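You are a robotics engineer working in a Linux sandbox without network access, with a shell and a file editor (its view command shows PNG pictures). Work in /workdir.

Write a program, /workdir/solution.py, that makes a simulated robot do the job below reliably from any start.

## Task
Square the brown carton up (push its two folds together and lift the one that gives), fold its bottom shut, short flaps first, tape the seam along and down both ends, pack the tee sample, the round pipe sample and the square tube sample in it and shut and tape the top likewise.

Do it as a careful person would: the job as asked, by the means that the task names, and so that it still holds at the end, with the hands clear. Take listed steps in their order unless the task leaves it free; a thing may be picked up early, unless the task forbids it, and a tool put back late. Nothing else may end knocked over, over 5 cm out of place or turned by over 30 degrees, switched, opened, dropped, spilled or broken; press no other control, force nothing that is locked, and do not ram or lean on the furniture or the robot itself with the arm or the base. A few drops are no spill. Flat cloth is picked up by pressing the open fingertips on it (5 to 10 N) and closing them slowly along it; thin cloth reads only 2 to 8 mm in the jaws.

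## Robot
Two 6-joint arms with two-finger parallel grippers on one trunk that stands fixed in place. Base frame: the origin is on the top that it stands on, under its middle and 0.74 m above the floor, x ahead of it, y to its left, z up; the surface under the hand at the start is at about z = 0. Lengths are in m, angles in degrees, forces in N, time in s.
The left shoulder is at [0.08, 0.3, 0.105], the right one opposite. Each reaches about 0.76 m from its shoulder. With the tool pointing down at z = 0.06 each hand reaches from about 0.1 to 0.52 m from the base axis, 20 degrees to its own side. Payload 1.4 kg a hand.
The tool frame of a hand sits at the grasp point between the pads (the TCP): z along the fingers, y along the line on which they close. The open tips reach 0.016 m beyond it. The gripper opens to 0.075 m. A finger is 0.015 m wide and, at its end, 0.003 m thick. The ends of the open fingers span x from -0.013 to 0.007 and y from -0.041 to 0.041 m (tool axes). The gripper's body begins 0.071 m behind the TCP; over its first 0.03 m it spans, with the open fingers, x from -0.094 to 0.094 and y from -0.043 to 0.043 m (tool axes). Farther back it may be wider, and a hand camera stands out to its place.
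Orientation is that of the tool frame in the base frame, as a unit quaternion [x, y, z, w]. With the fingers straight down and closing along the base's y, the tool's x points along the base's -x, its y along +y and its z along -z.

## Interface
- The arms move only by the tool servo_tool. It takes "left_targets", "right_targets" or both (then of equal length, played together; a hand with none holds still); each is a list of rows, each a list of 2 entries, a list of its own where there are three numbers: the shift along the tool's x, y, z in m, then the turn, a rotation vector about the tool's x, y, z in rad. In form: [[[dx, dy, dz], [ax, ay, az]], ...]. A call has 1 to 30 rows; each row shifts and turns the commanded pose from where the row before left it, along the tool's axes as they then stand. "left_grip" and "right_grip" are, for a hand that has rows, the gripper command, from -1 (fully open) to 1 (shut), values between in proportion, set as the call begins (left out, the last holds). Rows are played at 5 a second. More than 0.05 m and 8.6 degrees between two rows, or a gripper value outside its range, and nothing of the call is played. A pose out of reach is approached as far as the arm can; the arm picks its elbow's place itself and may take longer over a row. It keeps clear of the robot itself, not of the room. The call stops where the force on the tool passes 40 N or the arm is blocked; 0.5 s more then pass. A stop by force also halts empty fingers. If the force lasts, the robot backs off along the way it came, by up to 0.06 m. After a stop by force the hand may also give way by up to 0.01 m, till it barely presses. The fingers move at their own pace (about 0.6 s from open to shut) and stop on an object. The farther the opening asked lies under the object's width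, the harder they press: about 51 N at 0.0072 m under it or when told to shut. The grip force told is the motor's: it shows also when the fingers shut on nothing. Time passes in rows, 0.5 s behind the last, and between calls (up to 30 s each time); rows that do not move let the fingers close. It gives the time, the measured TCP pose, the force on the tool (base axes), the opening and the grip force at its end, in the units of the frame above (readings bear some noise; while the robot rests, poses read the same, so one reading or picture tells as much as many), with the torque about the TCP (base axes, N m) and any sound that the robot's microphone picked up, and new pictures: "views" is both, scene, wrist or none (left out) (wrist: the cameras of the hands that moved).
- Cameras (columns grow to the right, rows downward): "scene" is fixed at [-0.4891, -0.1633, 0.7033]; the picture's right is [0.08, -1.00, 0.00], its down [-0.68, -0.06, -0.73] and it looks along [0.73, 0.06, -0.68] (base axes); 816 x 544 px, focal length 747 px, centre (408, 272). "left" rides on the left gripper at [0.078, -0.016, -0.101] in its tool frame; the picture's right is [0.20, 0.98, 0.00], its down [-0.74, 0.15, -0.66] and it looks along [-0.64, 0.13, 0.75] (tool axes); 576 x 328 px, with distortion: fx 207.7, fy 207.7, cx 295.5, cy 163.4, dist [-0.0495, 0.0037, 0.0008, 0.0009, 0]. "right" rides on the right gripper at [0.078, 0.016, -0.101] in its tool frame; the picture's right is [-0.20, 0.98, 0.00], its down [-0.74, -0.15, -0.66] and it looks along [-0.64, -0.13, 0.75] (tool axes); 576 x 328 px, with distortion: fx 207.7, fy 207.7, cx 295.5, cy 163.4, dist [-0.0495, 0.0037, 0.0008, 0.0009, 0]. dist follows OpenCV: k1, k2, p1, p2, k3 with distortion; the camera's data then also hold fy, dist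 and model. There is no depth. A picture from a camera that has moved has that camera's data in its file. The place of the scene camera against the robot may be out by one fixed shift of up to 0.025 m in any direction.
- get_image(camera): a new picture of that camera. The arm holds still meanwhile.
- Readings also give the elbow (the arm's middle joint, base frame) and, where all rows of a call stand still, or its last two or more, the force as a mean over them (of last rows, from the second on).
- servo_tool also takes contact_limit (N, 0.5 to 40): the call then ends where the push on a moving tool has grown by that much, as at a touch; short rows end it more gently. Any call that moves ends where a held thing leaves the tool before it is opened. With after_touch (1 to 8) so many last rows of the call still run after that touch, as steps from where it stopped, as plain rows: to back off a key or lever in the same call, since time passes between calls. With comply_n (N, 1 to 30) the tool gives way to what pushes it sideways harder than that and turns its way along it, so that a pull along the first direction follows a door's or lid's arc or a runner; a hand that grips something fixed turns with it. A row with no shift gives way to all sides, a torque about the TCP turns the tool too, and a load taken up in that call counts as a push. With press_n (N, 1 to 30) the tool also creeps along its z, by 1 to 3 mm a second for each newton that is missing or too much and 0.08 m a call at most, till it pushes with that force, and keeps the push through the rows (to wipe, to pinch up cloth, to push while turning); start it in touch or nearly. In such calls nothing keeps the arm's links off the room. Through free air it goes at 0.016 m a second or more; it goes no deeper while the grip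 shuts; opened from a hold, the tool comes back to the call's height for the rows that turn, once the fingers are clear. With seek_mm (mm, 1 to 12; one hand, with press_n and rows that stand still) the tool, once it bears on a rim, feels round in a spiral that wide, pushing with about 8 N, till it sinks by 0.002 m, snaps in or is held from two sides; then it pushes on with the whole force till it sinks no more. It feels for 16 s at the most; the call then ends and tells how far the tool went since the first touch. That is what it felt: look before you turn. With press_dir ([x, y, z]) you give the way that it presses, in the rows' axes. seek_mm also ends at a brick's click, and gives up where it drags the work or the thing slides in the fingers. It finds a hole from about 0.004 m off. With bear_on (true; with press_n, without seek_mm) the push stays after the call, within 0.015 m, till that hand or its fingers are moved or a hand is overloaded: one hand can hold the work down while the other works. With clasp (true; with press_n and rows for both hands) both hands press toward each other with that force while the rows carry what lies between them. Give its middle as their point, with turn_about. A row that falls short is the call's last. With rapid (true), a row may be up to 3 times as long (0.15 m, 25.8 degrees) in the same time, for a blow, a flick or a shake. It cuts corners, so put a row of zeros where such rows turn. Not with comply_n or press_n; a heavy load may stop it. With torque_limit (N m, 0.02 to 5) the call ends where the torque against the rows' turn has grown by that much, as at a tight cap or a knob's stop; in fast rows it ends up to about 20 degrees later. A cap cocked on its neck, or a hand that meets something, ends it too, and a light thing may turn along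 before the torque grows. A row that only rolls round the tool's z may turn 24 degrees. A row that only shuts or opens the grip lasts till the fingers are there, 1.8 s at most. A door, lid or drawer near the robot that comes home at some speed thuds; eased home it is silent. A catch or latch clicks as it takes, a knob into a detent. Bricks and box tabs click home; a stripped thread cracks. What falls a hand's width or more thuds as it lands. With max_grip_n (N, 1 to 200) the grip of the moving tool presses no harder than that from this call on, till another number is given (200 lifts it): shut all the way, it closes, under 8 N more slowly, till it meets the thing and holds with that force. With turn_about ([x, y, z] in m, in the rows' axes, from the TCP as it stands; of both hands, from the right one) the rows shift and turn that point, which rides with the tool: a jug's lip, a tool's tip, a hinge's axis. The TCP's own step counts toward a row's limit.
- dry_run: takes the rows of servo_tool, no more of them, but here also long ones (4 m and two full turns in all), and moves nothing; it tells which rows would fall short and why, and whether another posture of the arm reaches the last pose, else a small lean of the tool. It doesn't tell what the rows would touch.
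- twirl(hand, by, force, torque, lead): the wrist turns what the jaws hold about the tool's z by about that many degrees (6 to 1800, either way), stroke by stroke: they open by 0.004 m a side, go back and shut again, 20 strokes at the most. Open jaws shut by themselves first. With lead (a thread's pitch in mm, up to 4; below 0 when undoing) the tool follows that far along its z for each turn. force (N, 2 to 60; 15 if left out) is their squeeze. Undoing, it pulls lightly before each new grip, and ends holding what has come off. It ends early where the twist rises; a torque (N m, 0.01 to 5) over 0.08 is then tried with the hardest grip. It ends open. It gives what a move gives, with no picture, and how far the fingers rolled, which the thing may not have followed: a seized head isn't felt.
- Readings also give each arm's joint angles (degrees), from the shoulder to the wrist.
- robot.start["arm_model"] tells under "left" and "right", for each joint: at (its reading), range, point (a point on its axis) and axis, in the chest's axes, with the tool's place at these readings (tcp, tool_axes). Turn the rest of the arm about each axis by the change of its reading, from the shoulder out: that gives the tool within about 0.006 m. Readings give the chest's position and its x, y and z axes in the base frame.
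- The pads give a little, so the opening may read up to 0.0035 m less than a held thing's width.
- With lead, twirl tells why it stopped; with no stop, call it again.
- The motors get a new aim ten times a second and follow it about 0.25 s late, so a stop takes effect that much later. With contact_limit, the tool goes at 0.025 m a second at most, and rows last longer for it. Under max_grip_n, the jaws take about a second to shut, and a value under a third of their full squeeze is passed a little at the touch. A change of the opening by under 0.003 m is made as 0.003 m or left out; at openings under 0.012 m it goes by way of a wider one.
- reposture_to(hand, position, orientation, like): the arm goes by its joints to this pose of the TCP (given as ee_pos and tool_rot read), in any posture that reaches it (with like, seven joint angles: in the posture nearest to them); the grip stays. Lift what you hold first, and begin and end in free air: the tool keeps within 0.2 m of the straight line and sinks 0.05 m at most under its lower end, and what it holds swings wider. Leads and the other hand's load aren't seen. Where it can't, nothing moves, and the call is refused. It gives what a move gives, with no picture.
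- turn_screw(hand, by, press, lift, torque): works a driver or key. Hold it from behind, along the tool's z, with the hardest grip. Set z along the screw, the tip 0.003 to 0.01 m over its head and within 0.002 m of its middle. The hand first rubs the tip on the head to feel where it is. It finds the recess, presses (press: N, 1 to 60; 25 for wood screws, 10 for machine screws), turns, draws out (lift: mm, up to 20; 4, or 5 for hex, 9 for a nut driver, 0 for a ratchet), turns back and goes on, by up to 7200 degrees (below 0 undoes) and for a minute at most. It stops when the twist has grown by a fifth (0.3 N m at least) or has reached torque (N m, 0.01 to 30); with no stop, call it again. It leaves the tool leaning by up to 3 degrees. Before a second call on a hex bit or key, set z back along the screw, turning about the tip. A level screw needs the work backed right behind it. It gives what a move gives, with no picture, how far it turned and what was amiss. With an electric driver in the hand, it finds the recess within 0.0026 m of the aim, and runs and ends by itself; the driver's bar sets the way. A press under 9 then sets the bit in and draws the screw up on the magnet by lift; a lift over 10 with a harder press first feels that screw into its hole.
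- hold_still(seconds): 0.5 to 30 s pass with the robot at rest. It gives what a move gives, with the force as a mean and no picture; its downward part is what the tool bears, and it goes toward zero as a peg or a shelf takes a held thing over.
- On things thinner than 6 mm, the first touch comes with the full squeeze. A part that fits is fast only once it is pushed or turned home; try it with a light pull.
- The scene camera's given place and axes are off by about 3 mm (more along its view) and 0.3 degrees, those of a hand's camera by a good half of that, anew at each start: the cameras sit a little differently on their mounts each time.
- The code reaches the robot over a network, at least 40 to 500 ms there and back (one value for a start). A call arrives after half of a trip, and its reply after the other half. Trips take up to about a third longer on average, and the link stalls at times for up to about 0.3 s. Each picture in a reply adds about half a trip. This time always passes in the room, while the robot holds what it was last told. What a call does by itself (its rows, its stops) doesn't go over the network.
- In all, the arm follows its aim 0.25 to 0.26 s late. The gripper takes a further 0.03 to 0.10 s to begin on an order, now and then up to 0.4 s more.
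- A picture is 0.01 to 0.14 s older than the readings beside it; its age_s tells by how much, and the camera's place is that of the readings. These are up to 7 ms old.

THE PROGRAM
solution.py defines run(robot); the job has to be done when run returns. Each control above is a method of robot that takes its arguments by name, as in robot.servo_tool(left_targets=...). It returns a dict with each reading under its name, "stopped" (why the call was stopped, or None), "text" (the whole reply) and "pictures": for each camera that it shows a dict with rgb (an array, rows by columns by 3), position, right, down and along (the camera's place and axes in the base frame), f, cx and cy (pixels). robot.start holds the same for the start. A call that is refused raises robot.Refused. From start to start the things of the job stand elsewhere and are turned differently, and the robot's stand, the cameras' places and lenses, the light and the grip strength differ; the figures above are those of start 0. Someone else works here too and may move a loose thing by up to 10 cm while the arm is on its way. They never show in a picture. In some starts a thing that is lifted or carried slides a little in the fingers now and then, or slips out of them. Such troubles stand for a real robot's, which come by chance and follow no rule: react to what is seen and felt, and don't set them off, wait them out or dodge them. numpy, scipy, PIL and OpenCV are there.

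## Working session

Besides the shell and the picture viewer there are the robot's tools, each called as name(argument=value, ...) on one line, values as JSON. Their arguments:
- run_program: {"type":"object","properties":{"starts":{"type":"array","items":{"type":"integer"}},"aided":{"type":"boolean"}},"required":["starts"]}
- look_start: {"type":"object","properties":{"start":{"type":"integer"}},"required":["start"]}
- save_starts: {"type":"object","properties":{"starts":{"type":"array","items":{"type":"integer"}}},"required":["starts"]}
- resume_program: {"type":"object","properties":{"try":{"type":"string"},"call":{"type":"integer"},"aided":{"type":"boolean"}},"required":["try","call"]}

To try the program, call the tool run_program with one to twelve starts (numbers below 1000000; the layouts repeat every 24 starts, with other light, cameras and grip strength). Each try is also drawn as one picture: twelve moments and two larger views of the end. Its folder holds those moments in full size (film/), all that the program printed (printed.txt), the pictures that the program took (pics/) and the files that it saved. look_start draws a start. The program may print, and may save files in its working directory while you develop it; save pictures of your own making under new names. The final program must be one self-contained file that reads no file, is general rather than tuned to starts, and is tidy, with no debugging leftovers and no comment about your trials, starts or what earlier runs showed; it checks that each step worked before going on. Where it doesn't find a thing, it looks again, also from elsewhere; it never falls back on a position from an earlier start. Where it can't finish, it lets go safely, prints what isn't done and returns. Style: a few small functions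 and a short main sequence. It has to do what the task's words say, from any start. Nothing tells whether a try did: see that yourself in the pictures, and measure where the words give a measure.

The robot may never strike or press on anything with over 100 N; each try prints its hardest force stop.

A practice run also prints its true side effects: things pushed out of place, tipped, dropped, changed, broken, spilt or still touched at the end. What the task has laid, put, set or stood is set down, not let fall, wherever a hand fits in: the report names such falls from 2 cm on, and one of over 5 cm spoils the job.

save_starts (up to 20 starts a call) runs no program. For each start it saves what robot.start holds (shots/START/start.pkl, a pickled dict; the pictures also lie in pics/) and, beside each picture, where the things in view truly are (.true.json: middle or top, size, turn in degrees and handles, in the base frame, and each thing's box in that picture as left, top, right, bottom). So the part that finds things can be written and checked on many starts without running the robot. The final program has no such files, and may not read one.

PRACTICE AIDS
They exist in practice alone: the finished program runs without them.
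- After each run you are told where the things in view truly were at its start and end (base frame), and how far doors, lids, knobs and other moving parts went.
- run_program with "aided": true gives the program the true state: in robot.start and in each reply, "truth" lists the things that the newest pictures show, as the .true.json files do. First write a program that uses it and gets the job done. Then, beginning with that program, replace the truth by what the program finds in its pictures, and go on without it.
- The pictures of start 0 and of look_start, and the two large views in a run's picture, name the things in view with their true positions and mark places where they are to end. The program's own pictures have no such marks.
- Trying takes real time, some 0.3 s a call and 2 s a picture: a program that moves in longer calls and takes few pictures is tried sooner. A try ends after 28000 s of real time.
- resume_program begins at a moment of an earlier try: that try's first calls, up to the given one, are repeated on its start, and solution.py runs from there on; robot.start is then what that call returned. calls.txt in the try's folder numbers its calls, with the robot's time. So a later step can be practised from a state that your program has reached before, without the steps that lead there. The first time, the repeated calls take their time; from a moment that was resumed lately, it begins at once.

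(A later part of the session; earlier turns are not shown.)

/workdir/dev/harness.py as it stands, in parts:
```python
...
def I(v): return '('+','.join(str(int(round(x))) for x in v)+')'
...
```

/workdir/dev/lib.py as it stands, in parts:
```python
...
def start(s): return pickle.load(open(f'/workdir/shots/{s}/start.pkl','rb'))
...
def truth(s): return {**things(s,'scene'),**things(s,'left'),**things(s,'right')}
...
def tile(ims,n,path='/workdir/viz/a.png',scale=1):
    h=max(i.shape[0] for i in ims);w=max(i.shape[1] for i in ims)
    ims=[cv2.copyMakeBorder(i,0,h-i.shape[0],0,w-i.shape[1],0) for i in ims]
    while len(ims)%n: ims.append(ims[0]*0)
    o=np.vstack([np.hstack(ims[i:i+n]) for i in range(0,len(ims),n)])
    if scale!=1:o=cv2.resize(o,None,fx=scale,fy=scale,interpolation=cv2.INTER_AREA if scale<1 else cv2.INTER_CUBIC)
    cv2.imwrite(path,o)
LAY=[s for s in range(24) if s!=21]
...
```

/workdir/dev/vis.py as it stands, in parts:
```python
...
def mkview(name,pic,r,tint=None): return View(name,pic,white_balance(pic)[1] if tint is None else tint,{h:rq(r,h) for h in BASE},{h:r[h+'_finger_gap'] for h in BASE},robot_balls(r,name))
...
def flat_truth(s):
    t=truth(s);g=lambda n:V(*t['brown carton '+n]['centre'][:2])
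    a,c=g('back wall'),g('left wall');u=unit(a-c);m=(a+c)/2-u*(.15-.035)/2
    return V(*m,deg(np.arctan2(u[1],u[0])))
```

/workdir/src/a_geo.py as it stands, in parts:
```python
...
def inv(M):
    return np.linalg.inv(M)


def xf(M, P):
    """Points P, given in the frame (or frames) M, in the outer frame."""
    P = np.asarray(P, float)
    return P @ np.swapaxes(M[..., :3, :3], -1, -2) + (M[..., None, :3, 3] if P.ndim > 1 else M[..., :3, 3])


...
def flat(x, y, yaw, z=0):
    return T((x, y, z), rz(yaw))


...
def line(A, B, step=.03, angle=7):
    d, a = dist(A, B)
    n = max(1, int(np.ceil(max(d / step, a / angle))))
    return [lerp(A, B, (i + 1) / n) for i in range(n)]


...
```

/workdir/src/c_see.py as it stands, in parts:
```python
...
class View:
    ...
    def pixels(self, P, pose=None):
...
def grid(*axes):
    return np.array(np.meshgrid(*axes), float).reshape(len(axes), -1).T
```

View /workdir/start0/pics/000_scene.png

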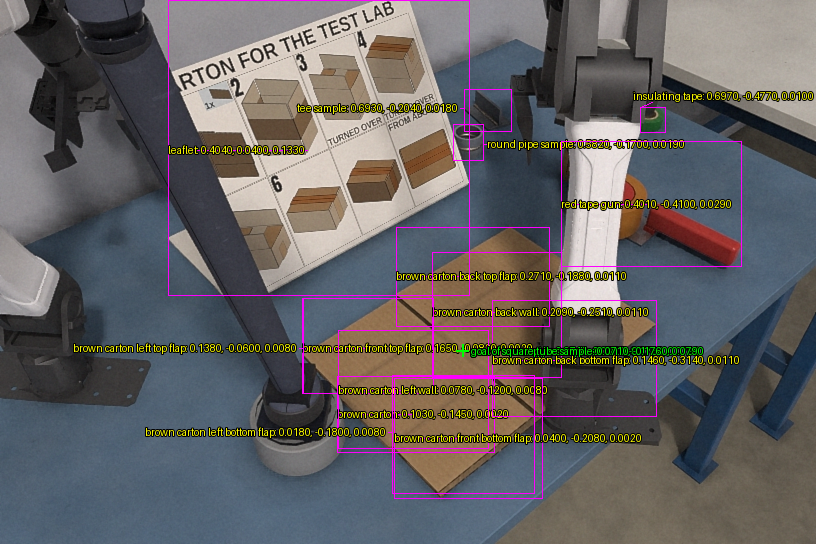

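```bash
cd /workdir && cat > /tmp/m1.py <<'E'
exec(open('/workdir/dev/vis.py').read())
t=truth(12)
for k,v in t.items():
    if not k.startswith('brown carton '): print(k,{a:b for a,b in v.items() if a not in('name','box')})
for s in LAY:
    t=truth(s);o=[s,'C',I(flat_truth(s)*(1000,1000,1))]
    for k,v in t.items():
        if not k.startswith('brown'): o+=[k.split()[-2 if 'sample' in k else -1][:4],I([v['centre'][0]*1000,v['centre'][1]*1000,v.get('yaw',0) or 0])]
    print(*o)
E
python3 /tmp/m1.py; cat dev/cal3.py
```

```text
tee sample {'centre': [0.763, -0.298, 0.018], 'size': [0.08, 0.048, 0.036], 'yaw': 95.0, 'tilt': 0, 'foot_top_z': [0.0, 0.036]}
round pipe sample {'centre': [0.749, -0.124, 0.019], 'size': [0.048, 0.048, 0.038], 'yaw': 77.0, 'tilt': 0, 'foot_top_z': [0.0, 0.038]}
square tube sample {'centre': [0.68, -0.454, 0.015], 'size': [0.09, 0.03, 0.03], 'yaw': -110.0, 'tilt': 0, 'foot_top_z': [0.0, 0.03]}
red tape gun {'centre': [0.471, -0.48, 0.029], 'size': [0.307, 0.125, 0.058], 'yaw': 50.0, 'tilt': 0, 'foot_top_z': [0.0, 0.058], 'handles': [[0.424, -0.563, 0.029]]}
leaflet {'centre': [0.466, 0.017, 0.133], 'size': [0.42, 0.193, 0.265], 'yaw': -43.0, 'tilt': 0, 'foot_top_z': [0.0, 0.265]}
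0 C (103,-145,-45) tee (693,-204,-148) pipe (582,-170,-133) tube (753,-380,40) gun (401,-410,50) leaf (404,40,-44) tape (697,-477,-51)
exec(open('/workdir/dev/vis.py').read())
from scipy.optimize import least_squares
def scaled(d):
    S=np.tile(np.eye(4),(12,1,1));hw=V(SHORT,LONG,SHORT,LONG)
    S[:4,1,1]=1+np.tile(d[:2],2)/hw;S[4:,1,1]=1+np.tile(d[2:4],4)/np.tile(hw,2);S[4:,2,2]=1+np.tile(d[4:6],4)/FLAP;return S
def gravity(h,q):
    M,s,e,w,c=chain(h,q);side=rz(q[0])[:,1];ax=np.array([Z,side,side,side,np.cross(side,unit(c-w)),M[:3,2]]);pv=[BASE[h],s,e,w,c,c]
    ms=[((s+e)/2,1.2,1),((e+w)/2,1.,2),((w+c)/2,.45,3),(xf(M,(-.044,0,-.15)),.35,4),(xf(M,(-.035,0,-.09)),.6,5)]
    return np.array([sum(np.cross(p-pv[j],-Z*9.81*m)@ax[j] for p,m,k in ms if k>=j) for j in range(6)])
OB={}
for s in (0,12):
    out,t=pickle.load(open(f'/workdir/runs/064_start{s}/views.pkl','rb'));f=t['brown carton'];x0=V(*f['centre'][:2],flat_truth(s)[2]);PP=panels(2,[0]*4,[0]*4);P=lying(*x0,2)@PP;O=[]
    tint={h:max((white_balance(p) for k,p,r in out if k==h),key=lambda a:a[0])[1] for h in BASE}
    for h,p,r in out:
        v=mkview(h,p,r,tint[h]);cam=lambda x:v.read@T(x[:3],rot(rad(x[3:])));x=np.zeros(6)
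        for sl in(.04,.015): x,C,q=refine([v],CARTON,lambda x:(P,[cam(x)]),x,np.diag(V(.02,.02,.02,5,5,5)**2),sl)
        keep,mine,uv,o=outline(v,CARTON,P);off,ok=borders(v,uv,o,mine,6);O.append((h,v,rq(r,h),keep[ok],o[ok],((uv*o).sum(1)+off)[ok],gravity(h,rq(r,h)),inv(fk(h,rq(r,h)))@v.read))
    OB[s]=(x0,O)
def run(name,n,sig,dq):
    def res(z,show=False):
        d=z[:6]*1e-3;R_=[]
        for i,(s,(x0,O)) in enumerate(OB.items()):
            y=z[6+i*(3+2*(n+6)):];P=marks(CARTON,lying(*(x0+y[:3]*(1e-3,1e-3,1)),2)@PP@scaled(d));R_.append(y[:3]/(.5,.5,.4))
            for j,k in enumerate(BASE):
                a=y[3+j*(n+6):][:n+6];R_+=[a[:n]/sig,a[n:]/(1.5,1.5,1.5,.2,.2,.2)];r=[]
                for h,v,q,keep,o,seen,g,mount in O:
                    if h==k: r.append((((v.pixels(P[keep],fk(h,q+dq(a,q,g))@mount@T(a[n:n+3]*1e-3,rot(rad(a[n+3:]))))-(295,163))*(1+z[-1]/100)+(295,163)+z[-3:-1])*o).sum(1)-seen)
                R_.append(np.concatenate(r)/2)
                if show: print(' ',s,k,np.round(a[:n],2),np.round(a[n:],1),'rms %.2f'%np.sqrt(np.mean(np.minimum(abs(np.concatenate(r)),4)**2)))
        return np.concatenate(R_)
    z=np.zeros(6+2*(3+2*(n+6))+3)
    for it in range(3):
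        r=res(z);J=np.array([(res(z+e*.01)-r)/.01 for e in np.eye(len(z))]).T;dz=0*z
        for k in range(8): w=1/(1+((r+J@dz)/(1 if it else 5))**2*(abs(J)>1e-9).sum(1).clip(1,2).__sub__(1));dz=-np.linalg.lstsq(J*np.sqrt(w)[:,None],r*np.sqrt(w),rcond=None)[0]
        z=z+dz
    print(name,'dims',np.round(z[:6],1),'lens',np.round(z[-3:],2));res(z,True)
run('offsets',6,3,lambda a,q,g:a[:6])
run('+compl',11,V(3,3,3,3,3,3,1,1,3,3,3),lambda a,q,g:a[:6]+np.r_[0,a[6:11]]*g)
run('+play',11,V(3,3,3,3,3,3,1,1,1,1,1),lambda a,q,g:a[:6]+np.r_[0,a[6:11]]*np.tanh(g/V(1,.3,.3,.05,.05,.01)))Traceback (most recent call last):
  File "/tmp/m1.py", line 6, in <module>
    t=truth(s);o=[s,'C',I(flat_truth(s)*(1000,1000,1))]
                          ~~~~~~~~~~^^^
  File "<string>", line 22, in flat_truth
  File "<string>", line 21, in <lambda>
KeyError: 'brown carton left wall'
```

```bash
cd /workdir && cat > /tmp/m1.py <<'E'
exec(open('/workdir/dev/vis.py').read())
for s in LAY:
    t=truth(s);c=t.get('brown carton') or t['brown carton back wall'];o=[s,'C',I([c['centre'][0]*1000,c['centre'][1]*1000,c['yaw']])]
    for k,v in t.items():
        if not k.startswith('brown'): o+=[k.split()[-2 if 'sample' in k else -1][:4],I([v['centre'][0]*1000,v['centre'][1]*1000,v.get('yaw',0) or 0])]
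    print(*o)
ims=[]
for s in (0,5,7,17,22,23):
    r=start(s);v=mkview('scene',r['pictures']['scene'],r);t=truth(s)['leaflet'];M=flat(*t['centre'][:2],t['yaw'])
    im=r['pictures']['scene']['rgb'][:,:,::-1].copy()
    B=xf(M,grid([-.21,.21],[-.0965,.0965],[0,.265]));uv=v.pixels(B)
    for i in range(8):
        for j in range(i):
            if (abs(xf(inv(M),B[i])-xf(inv(M),B[j]))>1e-6).sum()==1: cv2.line(im,tuple(np.int32(uv[i])),tuple(np.int32(uv[j])),(0,255,0),1)
    ims.append(im)
tile(ims,3,scale=.65)
E
python3 /tmp/m1.py
```

```text
0 C (103,-145,-45) tee (693,-204,-148) pipe (582,-170,-133) tube (753,-380,40) gun (401,-410,50) leaf (404,40,-44) tape (697,-477,-51)
1 C (96,-172,-45) tee (486,-305,126) pipe (355,-142,141) tube (765,-460,-106) gun (471,-551,50) leaf (499,-42,-54)
2 C (127,-162,-49) tee (682,-295,40) pipe (562,-283,-63) tube (789,-232,58) gun (436,-445,50) leaf (356,50,-33) tape (732,-513,-51)
3 C (103,-145,-45) tee (602,-254,140) pipe (634,-385,24) tube (807,-350,139) gun (401,-410,50) leaf (404,44,-45) tape (697,-477,-51)
4 C (103,-145,-45) tee (677,-174,154) pipe (319,-120,-164) tube (663,-305,-29) gun (401,-410,50) leaf (403,41,-44) tape (697,-477,-51)
5 C (103,-145,-45) tee (629,-254,137) pipe (605,-156,136) tube (684,-361,122) gun (401,-410,50) leaf (406,42,-45) tape (697,-477,-51)
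6 C (122,-180,-42) tee (618,-309,47) pipe (369,-138,59) tube (687,-201,175) gun (401,-410,50) leaf (396,66,-40) tape (697,-477,-51)
7 C (103,-145,-45) tee (787,-224,150) pipe (704,-380,-41) tube (536,-214,77) gun (401,-410,50) leaf (404,41,-44) tape (697,-477,-51)
8 C (103,-145,-45) tee (752,-203,-171) pipe (579,-183,93) tube (622,-396,-114) gun (401,-410,50) leaf (404,41,-44) tape (697,-477,-51)Traceback (most recent call last):
  File "/tmp/m1.py", line 3, in <module>
    t=truth(s);c=t.get('brown carton') or t['brown carton back wall'];o=[s,'C',I([c['centre'][0]*1000,c['centre'][1]*1000,c['yaw']])]
                                                                                                                          ~^^^^^^^
KeyError: 'yaw'
```

View /workdir/viz/a.png

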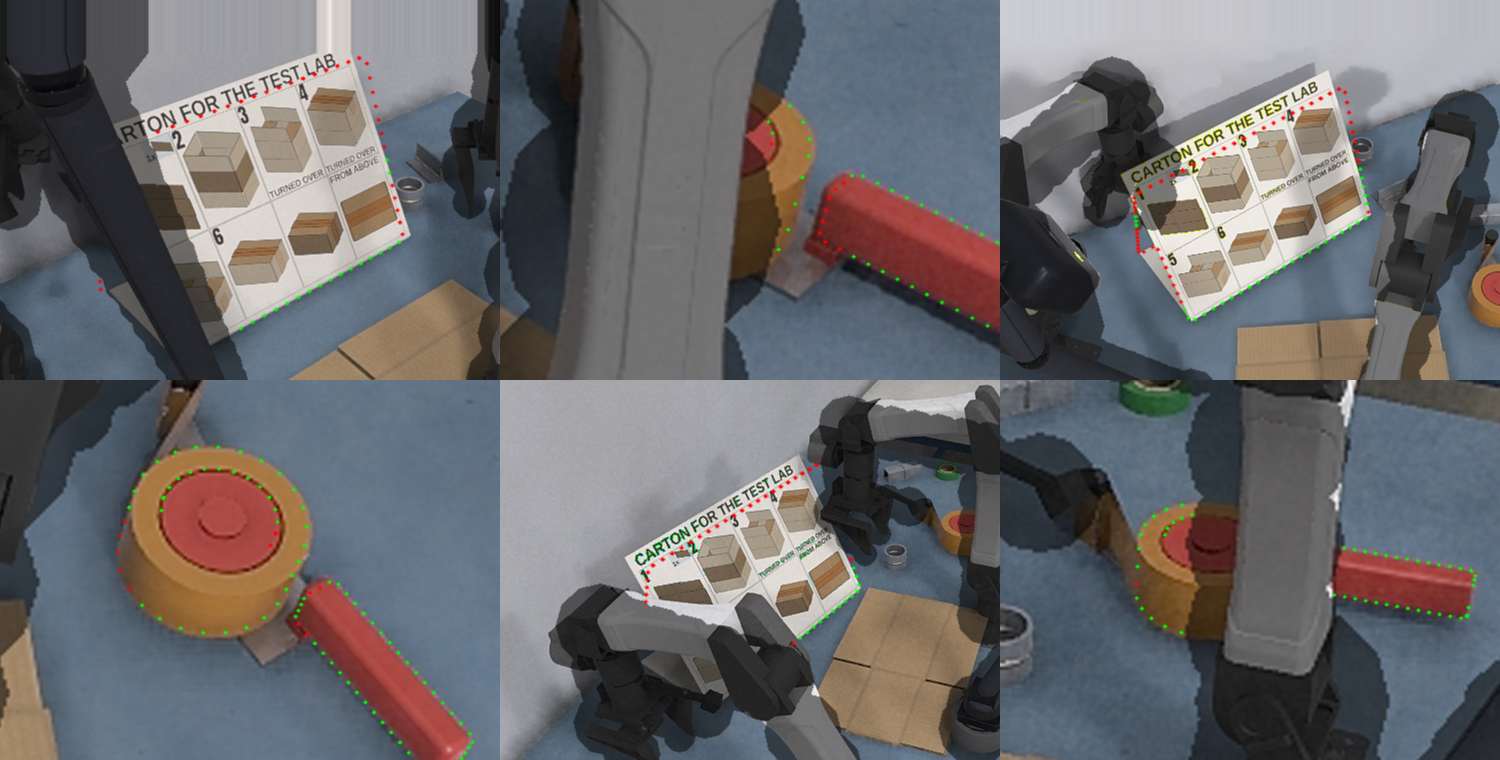

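```bash
cd /workdir && cat > /tmp/m1.py <<'E'
exec(open('/workdir/dev/vis.py').read())
for s in LAY[9:]:
    t=truth(s);c=t.get('brown carton') or t['brown carton back wall'];o=[s,'C',I([c['centre'][0]*1000,c['centre'][1]*1000,c.get('yaw',0)])]
    for k,v in t.items():
        if not k.startswith('brown'): o+=[k.split()[-2 if 'sample' in k else -1][:4],I([v['centre'][0]*1000,v['centre'][1]*1000,v.get('yaw',0) or 0])]
    print(*o)
ims=[]
for s in (0,5,9,17,22,23):
    r=start(s);v=mkview('scene',r['pictures']['scene'],r);t=truth(s)['leaflet'];M=flat(*t['centre'][:2],t['yaw'])
    im=r['pictures']['scene']['rgb'][:,:,::-1].copy()
    for x in(-.21,.21):
        uv=v.pixels(xf(M,[(x,-.0965,0),(x,.0375,.265),(x,.0965,0)]));cv2.polylines(im,[np.int32(uv)],True,(0,255,0),1)
    c=v.pixels(xf(M,(0,0,.13)));ims.append(cv2.getRectSubPix(im,(440,360),(int(c[0]),int(c[1]))))
tile(ims,3,scale=1)
E
python3 /tmp/m1.py
```

```text
9 C (192,-297,0) tee (608,-193,140) pipe (685,-99,-132) tube (608,-382,-66) gun (401,-480,50) leaf (422,34,-35) tape (697,-548,-51)
10 C (205,-9,-107) tee (463,-565,131) pipe (307,-202,-15) tube (308,-670,-78) gun (144,-523,5) tape (305,-780,-96)
11 C (92,-157,0) tee (324,-660,19) pipe (287,-393,117) tube (521,-652,120) gun (144,-523,5) tape (305,-780,-96) leaf (479,-259,-97)
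12 C (233,-284,0) tee (763,-298,95) pipe (749,-124,77) tube (680,-454,-110) gun (471,-480,50) leaf (466,17,-43)
13 C (146,-148,-34) tee (566,-312,-29) pipe (582,-552,-111) tube (754,-436,39) leaf (392,36,-32) gun (401,-480,50)
14 C (102,-175,-43) tee (768,-279,177) pipe (668,-213,-50) tube (721,-408,76) gun (471,-480,50) leaf (440,-40,-61)
15 C (275,-287,0) tee (760,-236,112) pipe (609,-534,117) tube (749,-355,-9) gun (471,-480,50) leaf (512,-60,-39)
16 C (215,-324,0) tee (648,-331,-69) pipe (385,-269,-143) tube (789,-465,-100) leaf (406,-22,-41) gun (471,-551,50)
17 C (257,-299,0) tee (764,-163,61) pipe (401,-194,144) tube (627,-312,58) gun (471,-480,50) leaf (475,77,-49)
18 C (103,-145,-45) tee (685,-220,-121) pipe (556,-192,-145) tube (817,-386,170) gun (401,-410,50) leaf (404,43,-45) tape (697,-477,-51)
19 C (99,-160,-46) tee (660,-415,50) pipe (717,-244,30) tube (590,-347,-71) gun (401,-480,50) leaf (356,-46,-47)
20 C (109,-138,-43) tee (622,-245,115) pipe (739,-400,-29) tube (814,-338,89) gun (401,-410,50) leaf (358,43,-30) tape (697,-477,-51)
22 C (169,-23,-86) tee (478,-554,84) pipe (296,-379,-35) tube (408,-726,46) leaf (480,-94,-106) gun (144,-523,5)
23 C (144,-195,-52) tee (812,-411,51) pipe (549,-226,-20) tube (594,-350,104) gun (401,-480,50) leaf (330,8,-58) tape (697,-548,-51)
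```

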